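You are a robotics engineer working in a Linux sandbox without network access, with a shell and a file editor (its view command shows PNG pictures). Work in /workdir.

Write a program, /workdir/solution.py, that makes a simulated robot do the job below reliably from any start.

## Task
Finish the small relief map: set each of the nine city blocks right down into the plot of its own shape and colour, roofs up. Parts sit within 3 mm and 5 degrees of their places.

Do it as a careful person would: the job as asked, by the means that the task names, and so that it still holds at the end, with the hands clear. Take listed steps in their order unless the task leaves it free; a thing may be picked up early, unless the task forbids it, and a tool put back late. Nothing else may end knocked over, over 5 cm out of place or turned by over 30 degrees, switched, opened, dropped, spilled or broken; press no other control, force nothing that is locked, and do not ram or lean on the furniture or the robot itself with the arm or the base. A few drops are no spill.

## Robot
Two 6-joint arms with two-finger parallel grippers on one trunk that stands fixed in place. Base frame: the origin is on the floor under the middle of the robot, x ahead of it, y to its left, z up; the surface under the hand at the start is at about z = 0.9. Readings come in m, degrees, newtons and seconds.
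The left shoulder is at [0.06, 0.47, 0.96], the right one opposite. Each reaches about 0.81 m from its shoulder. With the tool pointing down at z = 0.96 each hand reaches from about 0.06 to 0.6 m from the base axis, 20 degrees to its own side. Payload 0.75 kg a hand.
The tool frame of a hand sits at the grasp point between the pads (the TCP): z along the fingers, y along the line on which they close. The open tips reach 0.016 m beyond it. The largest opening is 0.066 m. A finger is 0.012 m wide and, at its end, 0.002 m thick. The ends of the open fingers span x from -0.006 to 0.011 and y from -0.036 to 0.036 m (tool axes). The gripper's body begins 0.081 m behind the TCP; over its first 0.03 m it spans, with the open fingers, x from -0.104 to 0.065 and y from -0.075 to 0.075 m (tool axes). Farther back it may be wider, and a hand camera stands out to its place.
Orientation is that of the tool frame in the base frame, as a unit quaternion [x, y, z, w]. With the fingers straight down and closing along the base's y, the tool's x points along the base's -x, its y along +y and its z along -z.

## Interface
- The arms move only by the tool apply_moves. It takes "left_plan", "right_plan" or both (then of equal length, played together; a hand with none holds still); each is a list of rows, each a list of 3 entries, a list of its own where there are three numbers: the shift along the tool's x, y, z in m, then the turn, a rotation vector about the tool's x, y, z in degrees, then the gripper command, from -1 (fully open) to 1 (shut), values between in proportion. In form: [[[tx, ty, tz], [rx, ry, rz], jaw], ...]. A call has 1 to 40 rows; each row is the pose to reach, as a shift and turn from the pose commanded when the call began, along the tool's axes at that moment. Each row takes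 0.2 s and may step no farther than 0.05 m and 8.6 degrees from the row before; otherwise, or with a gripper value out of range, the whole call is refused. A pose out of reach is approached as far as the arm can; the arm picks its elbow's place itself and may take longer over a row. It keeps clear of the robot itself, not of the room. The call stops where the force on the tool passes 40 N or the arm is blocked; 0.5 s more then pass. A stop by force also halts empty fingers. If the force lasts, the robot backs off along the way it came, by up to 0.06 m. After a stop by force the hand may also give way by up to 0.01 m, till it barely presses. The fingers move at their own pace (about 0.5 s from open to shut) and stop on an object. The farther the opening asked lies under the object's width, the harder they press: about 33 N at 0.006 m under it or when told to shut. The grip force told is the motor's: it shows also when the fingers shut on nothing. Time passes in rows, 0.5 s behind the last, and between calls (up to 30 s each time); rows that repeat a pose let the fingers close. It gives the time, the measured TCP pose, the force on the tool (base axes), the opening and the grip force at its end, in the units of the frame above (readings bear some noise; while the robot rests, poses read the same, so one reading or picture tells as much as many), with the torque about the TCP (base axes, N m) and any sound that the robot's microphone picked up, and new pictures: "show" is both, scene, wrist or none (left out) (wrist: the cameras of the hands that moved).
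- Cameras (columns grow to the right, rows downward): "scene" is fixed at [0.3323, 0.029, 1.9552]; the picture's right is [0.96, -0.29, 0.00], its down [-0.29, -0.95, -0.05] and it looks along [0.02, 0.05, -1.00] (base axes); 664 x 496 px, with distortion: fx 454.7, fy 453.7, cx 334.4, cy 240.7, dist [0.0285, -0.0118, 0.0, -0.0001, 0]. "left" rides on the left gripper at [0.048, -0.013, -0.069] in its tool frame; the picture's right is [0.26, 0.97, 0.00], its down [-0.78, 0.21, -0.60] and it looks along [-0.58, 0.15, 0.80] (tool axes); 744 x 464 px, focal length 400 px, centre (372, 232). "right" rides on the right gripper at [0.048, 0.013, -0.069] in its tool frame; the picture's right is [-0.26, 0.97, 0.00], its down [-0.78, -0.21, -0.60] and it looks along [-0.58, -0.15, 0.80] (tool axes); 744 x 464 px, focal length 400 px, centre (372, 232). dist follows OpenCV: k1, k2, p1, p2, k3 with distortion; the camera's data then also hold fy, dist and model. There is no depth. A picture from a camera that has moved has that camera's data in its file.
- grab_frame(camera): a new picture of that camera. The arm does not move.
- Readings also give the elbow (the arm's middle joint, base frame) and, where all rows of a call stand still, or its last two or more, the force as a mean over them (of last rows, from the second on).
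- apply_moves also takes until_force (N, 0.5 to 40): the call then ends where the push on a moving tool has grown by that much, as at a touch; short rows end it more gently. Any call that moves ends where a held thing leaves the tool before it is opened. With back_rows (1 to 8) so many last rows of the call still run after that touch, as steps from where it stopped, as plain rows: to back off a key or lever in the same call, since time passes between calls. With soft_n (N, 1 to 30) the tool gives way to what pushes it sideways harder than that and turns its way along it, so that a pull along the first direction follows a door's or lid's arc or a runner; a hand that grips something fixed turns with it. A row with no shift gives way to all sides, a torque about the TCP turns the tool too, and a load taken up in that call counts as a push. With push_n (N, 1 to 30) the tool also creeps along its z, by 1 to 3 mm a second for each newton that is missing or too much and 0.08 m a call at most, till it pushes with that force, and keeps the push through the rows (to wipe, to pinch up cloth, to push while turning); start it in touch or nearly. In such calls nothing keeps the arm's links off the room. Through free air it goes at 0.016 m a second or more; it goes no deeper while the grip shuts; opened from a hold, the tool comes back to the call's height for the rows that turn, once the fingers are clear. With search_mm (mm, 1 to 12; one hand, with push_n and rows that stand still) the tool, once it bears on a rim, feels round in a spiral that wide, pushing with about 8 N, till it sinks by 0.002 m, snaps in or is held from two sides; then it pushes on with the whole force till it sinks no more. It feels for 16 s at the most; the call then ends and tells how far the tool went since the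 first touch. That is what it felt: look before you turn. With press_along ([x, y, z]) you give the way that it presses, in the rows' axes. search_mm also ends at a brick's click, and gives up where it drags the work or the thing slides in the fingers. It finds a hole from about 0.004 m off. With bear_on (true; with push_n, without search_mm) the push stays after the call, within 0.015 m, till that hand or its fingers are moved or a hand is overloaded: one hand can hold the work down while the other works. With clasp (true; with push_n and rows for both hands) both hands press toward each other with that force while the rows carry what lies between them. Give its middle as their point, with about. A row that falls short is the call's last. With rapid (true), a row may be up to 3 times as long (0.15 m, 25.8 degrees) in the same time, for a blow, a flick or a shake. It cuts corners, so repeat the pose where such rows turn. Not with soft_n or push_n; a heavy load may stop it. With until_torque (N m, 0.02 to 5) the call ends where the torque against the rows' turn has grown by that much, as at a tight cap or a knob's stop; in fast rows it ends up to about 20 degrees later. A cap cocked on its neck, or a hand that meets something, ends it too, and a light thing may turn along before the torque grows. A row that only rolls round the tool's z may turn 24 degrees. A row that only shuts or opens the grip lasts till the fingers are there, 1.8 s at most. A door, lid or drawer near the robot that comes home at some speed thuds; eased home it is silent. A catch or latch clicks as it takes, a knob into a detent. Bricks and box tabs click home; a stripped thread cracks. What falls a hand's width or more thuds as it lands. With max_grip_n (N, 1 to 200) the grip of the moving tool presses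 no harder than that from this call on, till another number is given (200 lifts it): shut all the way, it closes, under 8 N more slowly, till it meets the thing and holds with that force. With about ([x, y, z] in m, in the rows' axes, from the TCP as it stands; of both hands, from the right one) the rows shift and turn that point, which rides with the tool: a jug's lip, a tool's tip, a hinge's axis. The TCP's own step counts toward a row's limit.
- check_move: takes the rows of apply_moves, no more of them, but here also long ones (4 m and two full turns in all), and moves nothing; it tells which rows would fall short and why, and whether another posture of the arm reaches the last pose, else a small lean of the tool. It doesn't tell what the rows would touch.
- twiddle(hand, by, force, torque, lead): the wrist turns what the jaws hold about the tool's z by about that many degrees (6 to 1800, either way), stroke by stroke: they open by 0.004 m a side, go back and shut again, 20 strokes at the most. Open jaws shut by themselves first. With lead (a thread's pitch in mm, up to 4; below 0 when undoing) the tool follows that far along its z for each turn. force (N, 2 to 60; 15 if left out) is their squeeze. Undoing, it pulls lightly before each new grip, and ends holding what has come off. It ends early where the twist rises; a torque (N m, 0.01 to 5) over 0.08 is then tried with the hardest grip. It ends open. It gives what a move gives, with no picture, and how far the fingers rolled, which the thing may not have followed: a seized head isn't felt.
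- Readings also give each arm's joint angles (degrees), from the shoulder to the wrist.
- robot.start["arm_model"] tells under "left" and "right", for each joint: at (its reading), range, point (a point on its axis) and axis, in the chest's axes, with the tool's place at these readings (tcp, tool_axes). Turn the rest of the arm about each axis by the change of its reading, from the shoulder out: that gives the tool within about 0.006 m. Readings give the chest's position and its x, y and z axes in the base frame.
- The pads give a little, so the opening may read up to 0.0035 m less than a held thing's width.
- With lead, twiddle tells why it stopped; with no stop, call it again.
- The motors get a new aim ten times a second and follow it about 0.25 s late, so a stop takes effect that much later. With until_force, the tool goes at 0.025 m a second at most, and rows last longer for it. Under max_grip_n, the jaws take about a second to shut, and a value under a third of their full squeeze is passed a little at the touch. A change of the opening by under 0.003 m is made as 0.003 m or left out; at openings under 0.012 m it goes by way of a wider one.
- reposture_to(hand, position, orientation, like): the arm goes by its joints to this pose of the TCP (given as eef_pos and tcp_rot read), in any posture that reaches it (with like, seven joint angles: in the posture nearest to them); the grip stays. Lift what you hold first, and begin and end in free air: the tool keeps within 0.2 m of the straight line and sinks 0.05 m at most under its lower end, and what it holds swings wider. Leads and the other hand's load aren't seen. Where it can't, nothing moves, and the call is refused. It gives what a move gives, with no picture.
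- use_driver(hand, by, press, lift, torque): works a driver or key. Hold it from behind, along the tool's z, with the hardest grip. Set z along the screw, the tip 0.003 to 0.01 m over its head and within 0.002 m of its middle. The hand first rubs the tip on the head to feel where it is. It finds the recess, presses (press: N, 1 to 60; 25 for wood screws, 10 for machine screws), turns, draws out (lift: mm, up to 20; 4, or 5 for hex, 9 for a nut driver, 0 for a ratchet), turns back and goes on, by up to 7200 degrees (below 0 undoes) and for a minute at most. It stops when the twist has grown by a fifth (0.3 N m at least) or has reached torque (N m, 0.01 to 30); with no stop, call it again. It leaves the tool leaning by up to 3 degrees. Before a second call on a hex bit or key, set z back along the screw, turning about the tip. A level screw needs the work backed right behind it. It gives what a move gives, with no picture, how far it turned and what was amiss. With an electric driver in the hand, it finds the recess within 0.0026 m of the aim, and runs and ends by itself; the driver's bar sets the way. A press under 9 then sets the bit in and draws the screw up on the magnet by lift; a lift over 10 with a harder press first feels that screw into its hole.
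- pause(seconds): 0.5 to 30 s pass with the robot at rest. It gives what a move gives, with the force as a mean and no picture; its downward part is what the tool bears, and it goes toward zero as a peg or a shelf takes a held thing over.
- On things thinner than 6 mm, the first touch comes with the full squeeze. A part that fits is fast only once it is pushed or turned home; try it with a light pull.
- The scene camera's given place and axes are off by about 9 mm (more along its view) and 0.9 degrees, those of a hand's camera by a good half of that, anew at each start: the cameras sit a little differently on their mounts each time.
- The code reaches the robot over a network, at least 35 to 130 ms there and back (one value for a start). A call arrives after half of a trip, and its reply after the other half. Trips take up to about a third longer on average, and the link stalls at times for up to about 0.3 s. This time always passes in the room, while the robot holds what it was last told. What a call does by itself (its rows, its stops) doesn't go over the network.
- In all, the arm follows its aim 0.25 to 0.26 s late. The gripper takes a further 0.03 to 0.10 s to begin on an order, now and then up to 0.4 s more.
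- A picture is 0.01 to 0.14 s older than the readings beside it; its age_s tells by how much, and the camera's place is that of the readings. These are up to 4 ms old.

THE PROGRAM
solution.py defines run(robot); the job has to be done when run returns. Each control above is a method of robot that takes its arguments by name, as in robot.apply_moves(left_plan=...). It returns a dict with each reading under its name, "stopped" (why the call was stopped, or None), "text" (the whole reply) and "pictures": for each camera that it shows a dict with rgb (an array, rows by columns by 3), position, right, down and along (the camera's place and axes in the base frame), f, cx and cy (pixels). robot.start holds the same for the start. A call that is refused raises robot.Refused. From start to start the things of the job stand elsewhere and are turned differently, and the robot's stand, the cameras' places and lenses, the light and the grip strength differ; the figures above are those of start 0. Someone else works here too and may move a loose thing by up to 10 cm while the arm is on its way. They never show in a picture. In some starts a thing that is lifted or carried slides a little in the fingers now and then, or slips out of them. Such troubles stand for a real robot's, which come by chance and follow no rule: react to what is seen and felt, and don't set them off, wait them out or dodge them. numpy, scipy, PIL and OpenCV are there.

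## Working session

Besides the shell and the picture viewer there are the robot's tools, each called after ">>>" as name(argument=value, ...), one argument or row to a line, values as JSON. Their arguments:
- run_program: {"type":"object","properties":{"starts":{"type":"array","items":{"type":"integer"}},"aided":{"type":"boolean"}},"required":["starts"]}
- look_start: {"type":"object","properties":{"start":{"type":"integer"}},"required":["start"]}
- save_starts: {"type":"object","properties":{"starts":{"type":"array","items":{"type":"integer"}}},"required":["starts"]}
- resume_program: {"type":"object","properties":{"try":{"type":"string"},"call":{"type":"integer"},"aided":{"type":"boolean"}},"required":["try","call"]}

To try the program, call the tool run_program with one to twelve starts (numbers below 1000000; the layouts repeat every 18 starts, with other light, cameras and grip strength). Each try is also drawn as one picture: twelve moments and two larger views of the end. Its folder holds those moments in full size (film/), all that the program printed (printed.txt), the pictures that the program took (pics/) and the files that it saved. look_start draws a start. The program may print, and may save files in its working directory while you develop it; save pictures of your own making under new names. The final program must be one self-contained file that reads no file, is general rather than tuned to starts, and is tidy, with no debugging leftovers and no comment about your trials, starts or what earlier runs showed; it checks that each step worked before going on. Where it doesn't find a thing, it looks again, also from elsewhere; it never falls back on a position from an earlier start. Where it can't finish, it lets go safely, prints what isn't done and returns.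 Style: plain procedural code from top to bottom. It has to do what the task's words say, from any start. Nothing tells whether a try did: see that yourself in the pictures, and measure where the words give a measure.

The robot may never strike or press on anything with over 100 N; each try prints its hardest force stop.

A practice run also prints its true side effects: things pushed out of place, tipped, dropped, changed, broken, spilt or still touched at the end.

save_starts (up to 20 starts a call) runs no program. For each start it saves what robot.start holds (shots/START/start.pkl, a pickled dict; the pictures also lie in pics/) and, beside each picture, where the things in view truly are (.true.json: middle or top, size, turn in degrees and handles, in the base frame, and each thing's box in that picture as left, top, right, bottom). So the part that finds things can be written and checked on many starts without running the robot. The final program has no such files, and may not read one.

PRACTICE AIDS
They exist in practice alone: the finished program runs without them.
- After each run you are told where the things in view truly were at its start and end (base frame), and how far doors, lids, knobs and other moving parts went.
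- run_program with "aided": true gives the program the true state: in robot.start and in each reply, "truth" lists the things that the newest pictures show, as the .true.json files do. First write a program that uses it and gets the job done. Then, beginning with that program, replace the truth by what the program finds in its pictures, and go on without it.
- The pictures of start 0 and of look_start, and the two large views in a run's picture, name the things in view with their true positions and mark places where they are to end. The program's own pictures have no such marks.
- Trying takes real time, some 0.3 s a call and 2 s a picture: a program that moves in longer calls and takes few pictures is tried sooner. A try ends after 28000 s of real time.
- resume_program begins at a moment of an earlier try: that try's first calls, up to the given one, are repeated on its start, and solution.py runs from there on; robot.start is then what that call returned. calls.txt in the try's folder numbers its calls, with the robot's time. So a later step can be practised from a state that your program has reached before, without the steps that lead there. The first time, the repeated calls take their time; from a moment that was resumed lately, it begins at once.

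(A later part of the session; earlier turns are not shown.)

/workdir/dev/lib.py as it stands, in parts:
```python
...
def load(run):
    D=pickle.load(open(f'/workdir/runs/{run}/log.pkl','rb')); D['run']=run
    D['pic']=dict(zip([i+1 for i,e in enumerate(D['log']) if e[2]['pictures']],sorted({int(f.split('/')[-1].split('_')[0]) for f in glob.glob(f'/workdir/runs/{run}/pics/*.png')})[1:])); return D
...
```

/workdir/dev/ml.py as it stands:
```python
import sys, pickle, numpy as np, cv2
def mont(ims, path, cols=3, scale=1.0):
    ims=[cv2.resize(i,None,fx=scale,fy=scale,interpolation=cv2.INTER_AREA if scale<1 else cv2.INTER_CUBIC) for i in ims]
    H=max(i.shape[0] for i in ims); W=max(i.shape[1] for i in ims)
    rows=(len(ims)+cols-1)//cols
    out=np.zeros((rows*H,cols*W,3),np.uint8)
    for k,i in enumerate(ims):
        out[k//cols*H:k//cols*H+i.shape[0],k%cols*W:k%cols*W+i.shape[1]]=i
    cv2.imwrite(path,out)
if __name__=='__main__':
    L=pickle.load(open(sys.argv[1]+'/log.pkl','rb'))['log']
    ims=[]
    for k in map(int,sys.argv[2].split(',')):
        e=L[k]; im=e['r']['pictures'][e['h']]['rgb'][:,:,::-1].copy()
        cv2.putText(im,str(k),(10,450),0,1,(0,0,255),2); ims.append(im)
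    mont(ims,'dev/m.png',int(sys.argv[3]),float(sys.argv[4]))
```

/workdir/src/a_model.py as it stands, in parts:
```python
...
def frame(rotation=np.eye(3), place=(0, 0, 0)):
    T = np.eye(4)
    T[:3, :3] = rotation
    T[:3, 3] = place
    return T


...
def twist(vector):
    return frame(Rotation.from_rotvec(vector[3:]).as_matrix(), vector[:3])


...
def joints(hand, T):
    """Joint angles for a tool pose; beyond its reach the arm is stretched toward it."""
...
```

```bash
cd /workdir && cat dev/lib.py dev/t_plan.py dev/summ.py && python - <<'E'
import pickle
s=pickle.load(open('shots/0/start.pkl','rb'))
am=s['arm_model']['left']
print(type(am), am.keys() if hasattr(am,'keys') else None)
for k,v in (am.items() if hasattr(am,'items') else enumerate(am)): print(k, v if not isinstance(v,list) or not isinstance(v[0],dict) else [(j['range']) for j in v])
E
grep -h -B2 -A1 '!!' runs/009*/notes.txt runs/010*/notes.txt | cut -c1-330 | head -40
```

```text
import sys,pickle,json,glob,time
sys.path.insert(0,'/workdir/dev')
for _f in sorted(glob.glob('/workdir/src/[a-y]_*.py')): exec(compile(open(_f).read(),_f,'exec'))
from ml import mont
def note(*a): pass
def dd(A,B): return diff(A,B)
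np.set_printoptions(precision=2,suppress=True,linewidth=190)
SZ={('g',70):0,('p',82):1,('o',70):2,('p',59):3,('o',84):4,('g',71):5,('o',58):6,('g',82):7,('p',73):8}
def truth_poses(things):
    out={}
    for t in things:
        if 'board' in t['name']: out['board']=lying(*t['centre'][:2],t['yaw'])
        if 'block' in t['name'] and 'size' in t and (t['name'][0],round(t['size'][0]*1000)) in SZ:
            b=SZ[t['name'][0],round(t['size'][0]*1000)]; q=BLOCKS[b]['quad']
            out[b]=lying(*t['centre'][:2],t['yaw'])@shift(*(-(q.max(0)+q.min(0))/2),0)
    return out
def draw(view,model,pose,im=None,col=(0,255,0),z=1,others=NOTHING):
    if im is None: im=cv2.resize(view['image'][:,:,::-1].astype(np.uint8),None,fx=z,fy=z,interpolation=cv2.INTER_CUBIC)
    T=inverse(view['pose'])@pose
    P,_,_=edge_points(view,model,T,np.concatenate([view['fingers'],moved(inverse(view['pose']),others)]),3*np.linalg.norm(T[:3,3])/400/z)
    for u in project(view,apply(T,P)):
        u=(u+0.5)*z-0.5; cv2.circle(im,(int(round(u[0])),int(round(u[1]))),0,col,-1)
    return im
def diff(A,B):
    v=untwist(inverse(A)@B); return np.r_[v[:3]*1000,np.degrees(v[3:])]
def load(run):
    D=pickle.load(open(f'/workdir/runs/{run}/log.pkl','rb')); D['run']=run
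    D['pic']=dict(zip([i+1 for i,e in enumerate(D['log']) if e[2]['pictures']],sorted({int(f.split('/')[-1].split('_')[0]) for f in glob.glob(f'/workdir/runs/{run}/pics/*.png')})[1:])); return D
def reply(D,n):
    r=dict(D['log'][n-1][2]); r['pictures']={k:dict(p,rgb=cv2.imread(f"/workdir/runs/{D['run']}/pics/{D['pic'][n]:03d}_{k}.png")[:,:,::-1]) for k,p in r['pictures'].items()}
    return r
def show(D,ns,cols=3,scale=0.7,path='/workdir/dev/m.png'):
    ims=[]
    for n in ns:
        for k,p in reply(D,n)['pictures'].items():
            im=p['rgb'][:,:,::-1].copy(); cv2.putText(im,str(n),(10,450),0,1,(0,0,255),2); ims.append(im)
    mont(ims,path,cols,scale)

def view_of(D,n):
    V=D['views'][n]; v=make_view(reply(D,n)['pictures'][V['hand']]); v.update(pose=V['pose'],fingers=V['fingers']); return v,V,dict(V['world'])
exec(open('/workdir/dev/lib.py').read())
class R: pass
print([len(g) for g in GRASPS])
def gname(g):
    P=g['pose']; return '%d/%d%s'%(round(math.degrees(math.asin(P[2,0]))),round(math.degrees(math.asin(P[2,1]))),'r' if g['rough'] else '')
for s in map(int,sys.argv[1:]) if sys.argv[1:] else range(18):
    st=pickle.load(open(f'shots/{s}/start.pkl','rb')); tr=truth_poses(json.load(open(f'shots/{s}/pics/000_scene.true.json'))['things'])
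    v=make_view(st['pictures']['scene']); rb=R(); rb.start=st; rig=make_rig(rb)
    c=search(v,BOARD,tr['board'],0.04,range(-4,5,2),0.003); T,sup=fit(v,BOARD,c[0][1],doubt([5,5,3],[.3,.3,3]),0.005)
    v['pose']=tr['board']@inverse(lying(*T[:2,3],heading(T)))@v['pose']
    world=dict(board=tr.pop('board'),loose=tr,seated=set(),failed=[]); map_clutter(world,v); t0=time.time(); line_=''
    n=0
    while world['loose'] and n<20:
        n+=1
        plans={b:plan_block(rig,world,b) for b in world['loose']}
        b=min(plans,key=lambda b:plans[b][0]); cost,h,g,direct=plans[b]
        if h is None: line_+=' FAIL '+str(list(plans)); break
        stop=None
        if not direct: map_known(world,b); _,_,stop=best_stop(rig,world,b,[(0,h,g)],places_of(rig,world,b))
        line_+=' %d%s%s(%.1f)%s'%(b,h[0].upper(),gname(g),cost,'' if stop is None else '>')
        if stop is None: world['seated'].add(b); del world['loose'][b]
        else: world['loose'][b]=stop
    print(s,'%.0fs'%(time.time()-t0),line_,flush=True)
import sys,re,glob
import numpy as np
def nums(l): return [float(x) for x in re.findall(r'-?\d+\.?\d*',l.split(']',1)[1])]
for pat in sys.argv[1:]:
  for f in sorted(glob.glob(f'/workdir/runs/{pat}*/notes.txt')):
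    L=open(f).read().split('\n'); print('#####',f.split('/')[-2]); cur=''; bs=[];hs=[]
    for l in L:
        if not l.startswith('['): continue
        n=l.split(']')[0][1:]; t=l.split(']',1)[1].strip() if ']' in l else ''
        if t.startswith('==='):
            w=t.split(); cur+=f'\n [{n}] b{w[2]} {w[3][0]} {"plot" if w[4]=="True" else "STOP"} {w[5]}:'
        elif t.startswith('corner'): cur+=' c'+t.split()[1]
        elif t.startswith('above'): cur+=' a'
        elif t.startswith('snug'): cur+=' s'
        elif t.startswith('deep'): cur+=' d'
        elif t.startswith('released'):
            v=nums(l); cur+=' R' if v[2]<1.5 and max(abs(v[0]),abs(v[1]))<1.6 else f' R!{v}'
        elif t.startswith('put down'): cur+=' putdown'
        elif t.startswith('held'):
            v=nums(l); hs.append(v[0])
            if v[0]<0.745: cur+=f" <{n} h{v[0]}>"
            elif max(map(abs,v[1:4]))>2.5 or max(map(abs,v[4:]))>6: cur+=f" <{n} held {v}>"
            elif max(map(abs,v[4:]))>3: cur+="~"
        elif t.startswith('board'):
            v=nums(l); bs.append(v[0])
            if v[0]<0.6 or max(map(abs,v[1:4]))>5: cur+=f' <{n} board {v}>'
        elif t.startswith('block'):
            v=nums(l)
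            if v[1]<0.8 or max(map(abs,v[2:5]))>9: cur+=f' <{n} block {v}>'
        elif t.startswith('at grasp'):
            v=nums(l)
            if max(map(abs,v[:3]))>2.2: cur+=f' <{n} at grasp {v}>'
        elif t.startswith('width'):
            v=nums(l)
            if abs(v[0]-v[1])>3.5: cur+=f' <{n} width {v}>'
        elif t.startswith('view'):
            v=nums(l)
            if v[0]<0.8: cur+=f' <{n} view {v[:2]}>'
        elif t.startswith('calibration'): cur+=' calib '+' '.join(l.split()[-2:])[:20]
        elif t.startswith('scene block'):
            if int(n)>60 or nums(l)[1]<1.1: cur+=f' <{n} {t[:40]}>'
        elif t.startswith('scene board'): cur+=f' <{n} {t[:16]}>'
        elif t.startswith(('rel','lead','down')): pass
        else: cur+=f' <{n} {t[:110]}>'
    print(cur); print(' min board %.2f held %.2f'%(min(bs+[9]),min(hs+[9])))
<class 'dict'> dict_keys(['at', 'range', 'point', 'axis', 'slides', 'tcp', 'tool_axes'])
at [23.25, -13.18, 0.0, 86.16, -0.02, 108.02, 23.29]
range [[-175.0, 175.0], [-104.0, 70.0], [0.0, 0.0], [2.0, 178.0], [-175.0, 175.0], [-105.0, 126.0], [-175.0, 175.0]]
point [[0.06, 0.47, -0.048], [0.06, 0.47, 0.0], [0.06, 0.47, 0.0], [0.0504, 0.4741, 0.3057], [0.2261, 0.3986, 0.3642], [0.314, 0.3609, 0.3935], [0.3123, 0.3616, 0.2887]]
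axis [[0.0, 0.0, -1.0], [0.3948, 0.9188, 0.0], [0.0, 0.0, 0.0], [0.3948, 0.9188, 0.0], [-0.8785, 0.3775, -0.2927], [0.3947, 0.9188, 0.0003], [0.0159, -0.0072, 0.9998]]
slides [False, False, False, False, False, False, False]
tcp [0.3109, 0.3623, 0.1938]
tool_axes [[-0.9999, -0.0015, 0.0151], [-0.0014, 1.0, 0.0072], [-0.0151, 0.0072, -0.9999]]
[136]    at grasp [-0.68 -0.48  0.16  0.06  0.16 -0.1 ] 0.016
[137]    width 42.5 43.1
[138]    !! stopped in row 5 (right hand): the held thing left the tool; the commanded pose is now the measured one ['stopped in row 5 (right hand): the held thing left the tool; the commanded pose is now the measured one']
[139]   LOST 1 [0.35 0.06 0.96]
--
[401]    width 43.1 43.4
[403]     held 0.88 [-0.4   0.09 -0.13 -0.13  0.18 -0.06]
[404]    !! None []
[405]     held 0.88 [ 0.07  0.07 -0.06  0.2  -0.14 -0.01]
--
[483]    at grasp [-0.3  -0.08  0.04 -0.16  0.38  0.05] 0.016
[484]    width 52.4 49.7
[485]    !! stopped in row 6 (left hand): the held thing left the tool; the commanded pose is now the measured one ['stopped in row 6 (left hand): the held thing left the tool; the commanded pose is now the measured one']
[486]   LOST 3 [0.37 0.25 0.98]
--
[339]    at grasp [-0.04 -0.5  -0.28  0.24  0.14 -0.19] 0.016
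[340]    width 33.8 33.4
[341]    !! stopped in row 5 (right hand): the held thing left the tool; the commanded pose is now the measured one ['stopped in row 5 (right hand): the held thing left the tool; the commanded pose is now the measured one']
[342]   LOST 5 [0.35 0.05 0.97]
--
[172]    width 42.5 43.1
[174]     held 0.89 [-0.42 -0.71 -0.4  -0.56  0.33 -0.45]
[175]    !! None []
[176]     held 0.87 [ 0.02  0.05 -0.05  0.3  -0.21 -0.02]
--
[271]    released [ 0.65  0.26 -0.85 -0.82  0.66 -0.15]
[271] === block 6 right True 2.3 [0.34 0.  ] seated [0, 3, 4, 8]
[272]    !! None []
[273]     block 6 0.94 [ 1.4  -1.78  0.42  0.01 -0.07 -0.21]
--
[266]    released [-0.01  0.01 -0.14 -0.97  0.1   0.44]
[266] === block 4 right True 1.7 [0.57 0.  ] seated [1, 3, 5, 7, 8]
[268]    !! None []
[269]     block 4 0.98 [-0.61  5.45  1.15  0.27 -0.16 -0.28]
```

```bash
cd /workdir && cat > dev/t2.py <<'E'
exec(open('/workdir/dev/lib.py').read())
for f in sorted(glob.glob('runs/009*/log.pkl')+glob.glob('runs/010*/log.pkl')):
    D=pickle.load(open(f,'rb'))
    for n,(name,kw,r) in enumerate(D['log']):
        if 'out of reach' in r['text']:
            hand=[k for k in kw if k.endswith('_plan')][0][:-5]
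            print(f,n+1,len(kw[hand+'_plan']),[l for l in r['text'].split('\n') if 'out of reach' in l][0][:400])
            prev=D['log'][n-1][2]; 
            P=frame(Rotation.from_quat(prev[hand+'_tcp_rot']).as_matrix(),prev[hand+'_eef_pos'])
            Q=np.array([joints(hand,P@twist(np.r_[row[0],np.radians(row[1])])) for row in kw[hand+'_plan']])
            print('   min',Q.min(0),'max',Q.max(0),'argmin elbow',Q[:,2].argmin(), 'end',Q[-1])
E
python dev/t2.py
```

```text
runs/010_start11/log.pkl 404 34 left hand out of reach, approached as far as the arm can: row 3 (row 3: the arm is stretched; short by 0.006 m and 7.0 degrees)
   min [-56.2   52.7   16.7  -11.94 102.8  -64.59] max [-35.06  55.11  17.45   8.22 118.24 138.41] argmin elbow 31 end [-56.2   52.7   16.7    4.48 102.8  138.41]
runs/010_start15/log.pkl 175 18 right hand out of reach, approached as far as the arm can: row 12 (row 12: the arm is stretched; short by 0.005 m and 4.0 degrees)
   min [  51.53   44.22   11.52  -29.23   77.38 -127.69] max [ 66.06  60.63  42.67 -21.5  130.62 -47.41] argmin elbow 10 end [ 51.53  60.2   11.52 -21.5  130.62 -47.41]
runs/010_start6/log.pkl 272 40 right hand out of reach, approached as far as the arm can: row 39 (row 39: the arm is stretched; short by 0.006 m and 4.0 degrees)
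   min [ 27.63  32.36  17.64 -12.12  55.58 -23.57] max [ 43.09  56.62  63.71   9.83 110.7  151.18] argmin elbow 39 end [ 27.63  56.62  17.64 -12.12 110.7  -23.57]
runs/010_start9/log.pkl 268 22 right hand out of reach, approached as far as the arm can: row 20 (row 20: joint 5 at its end (1 is at the shoulder); short by 0.009 m and 1.0 degrees)
   min [-10.17 -38.    38.54  -3.63 114.07 -14.7 ] max [ 23.87  46.95 105.78  15.89 126.6   32.53] argmin elbow 19 end [ 23.87  45.69  41.8   15.26 124.44  31.17]
```

```bash
cd /workdir && cat > dev/t2.py <<'E'
exec(open('/workdir/dev/lib.py').read())
rows=[]
for f in sorted(glob.glob('runs/009*/log.pkl')+glob.glob('runs/010*/log.pkl')):
    D=pickle.load(open(f,'rb'))
    for n,(name,kw,r) in enumerate(D['log']):
        if name!='apply_moves' or n==0: continue
        hand=[k for k in kw if k.endswith('_plan')][0][:-5]
        if hand+'_joint angles' not in r: continue
        q=np.array(r[hand+'_joint angles'])
        rows.append((q[3],q[5],q[1],q[6],'out of reach' in r['text']))
R=np.array(rows)
print(len(R)); print('elbow',np.sort(R[:,0])[:40]); print('pitch',np.sort(R[:,1])[-20:],np.sort(R[:,1])[:10]); print('shoulder',np.sort(R[:,2])[-20:]); print(np.sort(abs(R[:,3]))[-10:])
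print(np.histogram(R[:,0],[0,20,25,30,35,40,45,50,60,70,90,180]))
E
python dev/t2.py; python dev/summ.py 010_start5 | tail -30; for s in $(seq 0 17); do python - <<E
import json
for t in json.load(open('shots/$s/pics/000_scene.true.json'))['things']:
    if 'board' in t['name']: print($s,t['centre'][:2],t['yaw'],end=' | ')
E
done
```

```text
8704
elbow [13.4 13.5 13.5 13.6 14.7 14.9 15.5 15.9 16.3 16.3 16.6 16.7 16.7 16.8 19.5 19.7 19.7 19.9 20.7 20.9 20.9 21.4 21.4 21.7 23.1 23.1 23.1 23.2 23.2 23.3 23.3 23.3 23.4 23.6 23.7 24.2 24.3
 24.3 24.7 24.7]
pitch [116.3 116.5 117.  117.  117.7 117.8 117.8 118.4 118.6 118.6 119.5 119.5 119.6 119.6 124.4 124.4 125.8 125.9 126.  126. ] [30.3 30.5 31.1 33.2 33.2 33.5 33.6 34.1 34.3 34.8]
shoulder [54.5 54.5 54.5 54.5 54.6 54.6 54.6 54.9 54.9 54.9 55.3 55.3 55.8 55.8 55.8 55.8 57.  57.  58.  58.1]
[165.  165.  165.  165.  166.  166.  166.2 166.2 166.9 166.9]
(array([  18,   25,   39,   81,  306,  677,  858, 1754, 1221, 2511, 1214]), array([  0,  20,  25,  30,  35,  40,  45,  50,  60,  70,  90, 180]))
 [899] b0 r STOP 5.2: putdown
 [919] b0 r STOP 5.2: putdown
 [935] b0 r STOP 5.2: putdown
 [950] b0 r STOP 5.2: putdown
 [968] b0 r STOP 5.2: putdown
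 [982] b0 r STOP 5.2: putdown
 [998] b0 r STOP 5.2: putdown
 [1012] b0 r STOP 5.2: putdown
 [1030] b0 r STOP 5.2: putdown
 [1047] b0 r STOP 5.2: putdown
 [1064] b0 r STOP 5.2: putdown
 [1080] b0 r STOP 5.2: putdown
 [1099] b0 r STOP 5.2: putdown
 [1115] b0 r STOP 5.2: putdown
 [1132] b0 r STOP 5.2: putdown
 [1147] b0 r STOP 5.2: putdown
 [1165] b0 r STOP 5.2: putdown
 [1182] b0 r STOP 5.2: putdown
 [1200] b0 r STOP 5.2: putdown
 [1216] b0 r STOP 5.2: putdown
 [1231] b0 r STOP 5.2: putdown
 [1249] b0 r STOP 5.2: putdown
 [1267] b0 r STOP 5.2: putdown
 [1283] b0 r STOP 5.2: putdown
 [1298] b0 r STOP 5.2: putdown
 [1316] b0 r STOP 5.2: putdown
 [1333] b0 r STOP 5.2: putdown
 [1349] b0 r STOP 5.2: putdown
 [1363] b0 r STOP 5.2: putdown
 min board 0.59 held 0.68
0 [0.404, 0.025] -92.0 | 1 [0.447, -0.104] 10.0 | 2 [0.401, -0.159] -91.0 | 3 [0.409, -0.138] -174.0 | 4 [0.39, -0.1] -90.0 | 5 [0.438, -0.046] -95.0 | 6 [0.418, -0.056] -102.0 | 7 [0.368, -0.145] -86.0 | 8 [0.406, -0.148] -94.0 | 9 [0.452, 0.038] -89.0 | 10 [0.473, -0.105] -92.0 | 11 [0.397, -0.045] 165.0 | 12 [0.468, -0.111] 0.0 | 13 [0.379, -0.112] 5.0 | 14 [0.453, -0.052] -88.0 | 15 [0.473, -0.141] 88.0 | 16 [0.428, -0.062] -97.0 | 17 [0.398, -0.094] -101.0 | 
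```

```bash
cd /workdir && cat dev/held_data.py dev/t3.py; cat dev/tip.py | head -40
```

```text
# collects (run, n, index, held) for all looks with a block in the hand
exec(open('/workdir/dev/lib.py').read())
import re,multiprocessing
cv2.setNumThreads(1)
def one(run):
    D=load(run); out=[]; cur=None; held=None
    for l in open(f'/workdir/runs/{run}/notes.txt'):
        m=re.match(r'\[(\d+)\] +(=== block (\d)|held ([\d.]+))',l)
        if not m: continue
        n=int(m.group(1))
        if n>700: break
        if m.group(3): cur=int(m.group(3)); held=None; continue
        if out and out[-1]['n']==n: continue
        v,V,w=view_of(D,n); tool=V['tool']; block=BLOCKS[cur]; streets=moved(w['board'],BOARD['solids'],-0.0007)
        if held is None:
            k=max(k for k in D['views'] if k<n); pose=D['views'][k]['world']['loose'].get(cur)
            v0,V0,w0=view_of(D,k); pose=see_block(v0,w0,cur,pose)
            r=D['log'][n-4][2]; h=V['hand']; T=frame(Rotation.from_quat(r[h+'_tcp_rot']).as_matrix(),r[h+'_eef_pos']); held=inverse(forward(h,joints(h,T)+V['offsets']))@pose
        fits=[]; pose=tool@held
        for moves in (SLIDES,SWIVELS):
            starts=[pose,*scan(v,block,pose,tool@moves@inverse(tool),5)[:5]]+[tool@about_tips([0,a,0])@inverse(tool)@pose for a in (-7,-3.5,3.5,7)]*(moves is SLIDES)
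            fits+=[fit(v,block,s,doubt(3,5),0.003,streets) for s in starts]; pose=max(fits,key=lambda e:e[1])[0]
            if max(s for _,s in fits)>0.86: break
        out.append(dict(run=run,n=n,index=cur,before=held,held=inverse(tool)@pose,fits=[(s,diff(pose,p)) for p,s in fits])); held=inverse(tool)@pose
    return out
if __name__=='__main__':
    runs=sorted(f.split('/')[-2] for f in glob.glob('/workdir/runs/0[01][09]_*/log.pkl'))
    with multiprocessing.Pool(2) as p: R=sum(p.map(one,runs,1),[])
    pickle.dump(R,open('/workdir/dev/held.pkl','wb')); print(len(R))
exec(open('/workdir/dev/lib.py').read())
A=pickle.load(open('/workdir/dev/jdata.pkl','rb'))
rows=[]
for run in A:
  for h in HANDS:
    J=A[run][h]
    for a,b in zip(J,J[1:]):
        if a['reset'] or b['reset'] or len(b['path'])!=2: continue
        if min(a['z'],b['z'])<0.943 and not (min(a['w'],b['w'])>0.055): continue
        dc=b['path'][-1]-a['path'][-1]; dq=b['q']-a['q']
        if np.abs(dc).max()<2: rows.append(np.r_[b['q'],dq-dc])
R=np.array(rows)
for lo,hi in ((20,38),(38,48),(48,60),(60,75),(75,90),(90,130)):
    m=(R[:,2]>=lo)&(R[:,2]<hi); q=R[m,:6].mean(0); q[0]=30; T=forward('right',q)
    Jp=np.array([(joints('right',shift(*(1e-5*e))@T)-q)/1e-5 for e in np.eye(3)]).T/1000
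    Jr=np.array([(joints('right',T@twist(np.r_[0,0,0,1e-5*e]))-q)/1e-5 for e in np.eye(3)]).T*math.pi/180
    print(lo,hi,m.sum(),'res/sqrt2',R[m,6:].std(0)/2**.5,'per mm',np.linalg.norm(Jp,axis=1),'per deg',np.linalg.norm(Jr,axis=1))
# dead zones per run from large moves: lead after moving up vs down, using a regression on pose
for run in A:
    out=[]
    for h in HANDS:
        J=A[run][h]; X=[];Y=[]
        for a,b in zip(J,J[1:]):
            if a['reset'] or b['reset'] or len(b['path'])<3 or min(a['z'],b['z'])<0.9: continue
            p=np.r_[[b['c0']],b['path']]; last=p[-1]-p[max(len(p)-4,0)]; 
            pa=np.r_[[a['c0']],a['path']]
            X.append(np.sign(last)*(np.abs(last)>1.5)); Y.append(np.r_[b['path'][-1]-b['q'],b['q']])
        X=np.array(X);Y=np.array(Y)
        if h=='right':
            q=np.radians(Y[:,6:]); F=np.c_[np.ones(len(q)),np.sin(q[:,1]+.2),np.sin(q[:,1]+q[:,2]),np.sin(q[:,1]+q[:,2]+q[:,4]),np.sin(q[:,3])]
            out=[np.linalg.lstsq(np.c_[X[m,j],F[m]],Y[m,j],rcond=None)[0][0] for j in range(6) for m in [X[:,j]!=0]]
    print(run,np.array(out))
# per-call position of the block's corners about the seat, from readings + the vision at the nearest look
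exec(open('/workdir/dev/lib.py').read())
def trace(run,index,corner,n0,n1,pics=False):
    D=load(run); looks=[n for n in sorted(D['views']) if n0<=n<=n1]; held=None; ims=[]
    V0=D['views'][looks[0]]; h=V0['hand']
    def toolof(n):
        r=D['log'][n-1][2]; T=frame(Rotation.from_quat(r[h+'_tcp_rot']).as_matrix(),r[h+'_eef_pos']); return forward(h,joints(h,T)+V0['offsets']),joints(h,T)
    block=BLOCKS[index]; walls=block['solids'][0,[(corner-1)%4,corner]]; prevq=None
    for n in range(looks[0],n1+1):
        tool,q=toolof(n); r=D['log'][n-1][2]
        if n in looks:
            v,V,w=view_of(D,n)
            if held is None: P,s=max((fit(v,block,tool@inverse(g['pose']),doubt(3,5)) for g in GRASPS[index] if not g['rough']),key=lambda e:e[1]); held=inverse(tool)@P
            P=see_held(v,w,index,tool,held); P=tool@held if P is None else P; held=inverse(tool)@P
            O=moved(P,block['solids']); B=see_board(v,w,O)
            if B is not None: seat=B@block['seat']; ims.append(draw(v,block,P,draw(v,board_model(w['seated']),B,others=O,z=1),col=(255,0,0)))
        c=underside(seat,index,tool@held); g=walls[:,3]-walls[:,:3]@c[corner]
        print(n,'L' if n in looks else ' ','gaps',g*1000,'z',np.roll(c[:,2],-corner)*1000,'yaw %.2f'%heading(inverse(seat)@tool@held),'F',r[h+'_ft_force'],'' if prevq is None else q-prevq); prevq=q
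    print('q',q)
    if pics: mont(ims,'/workdir/dev/m.png',2,1.0)
if __name__=='__main__': trace(sys.argv[1],*map(int,sys.argv[2:6]),len(sys.argv)>6)
```

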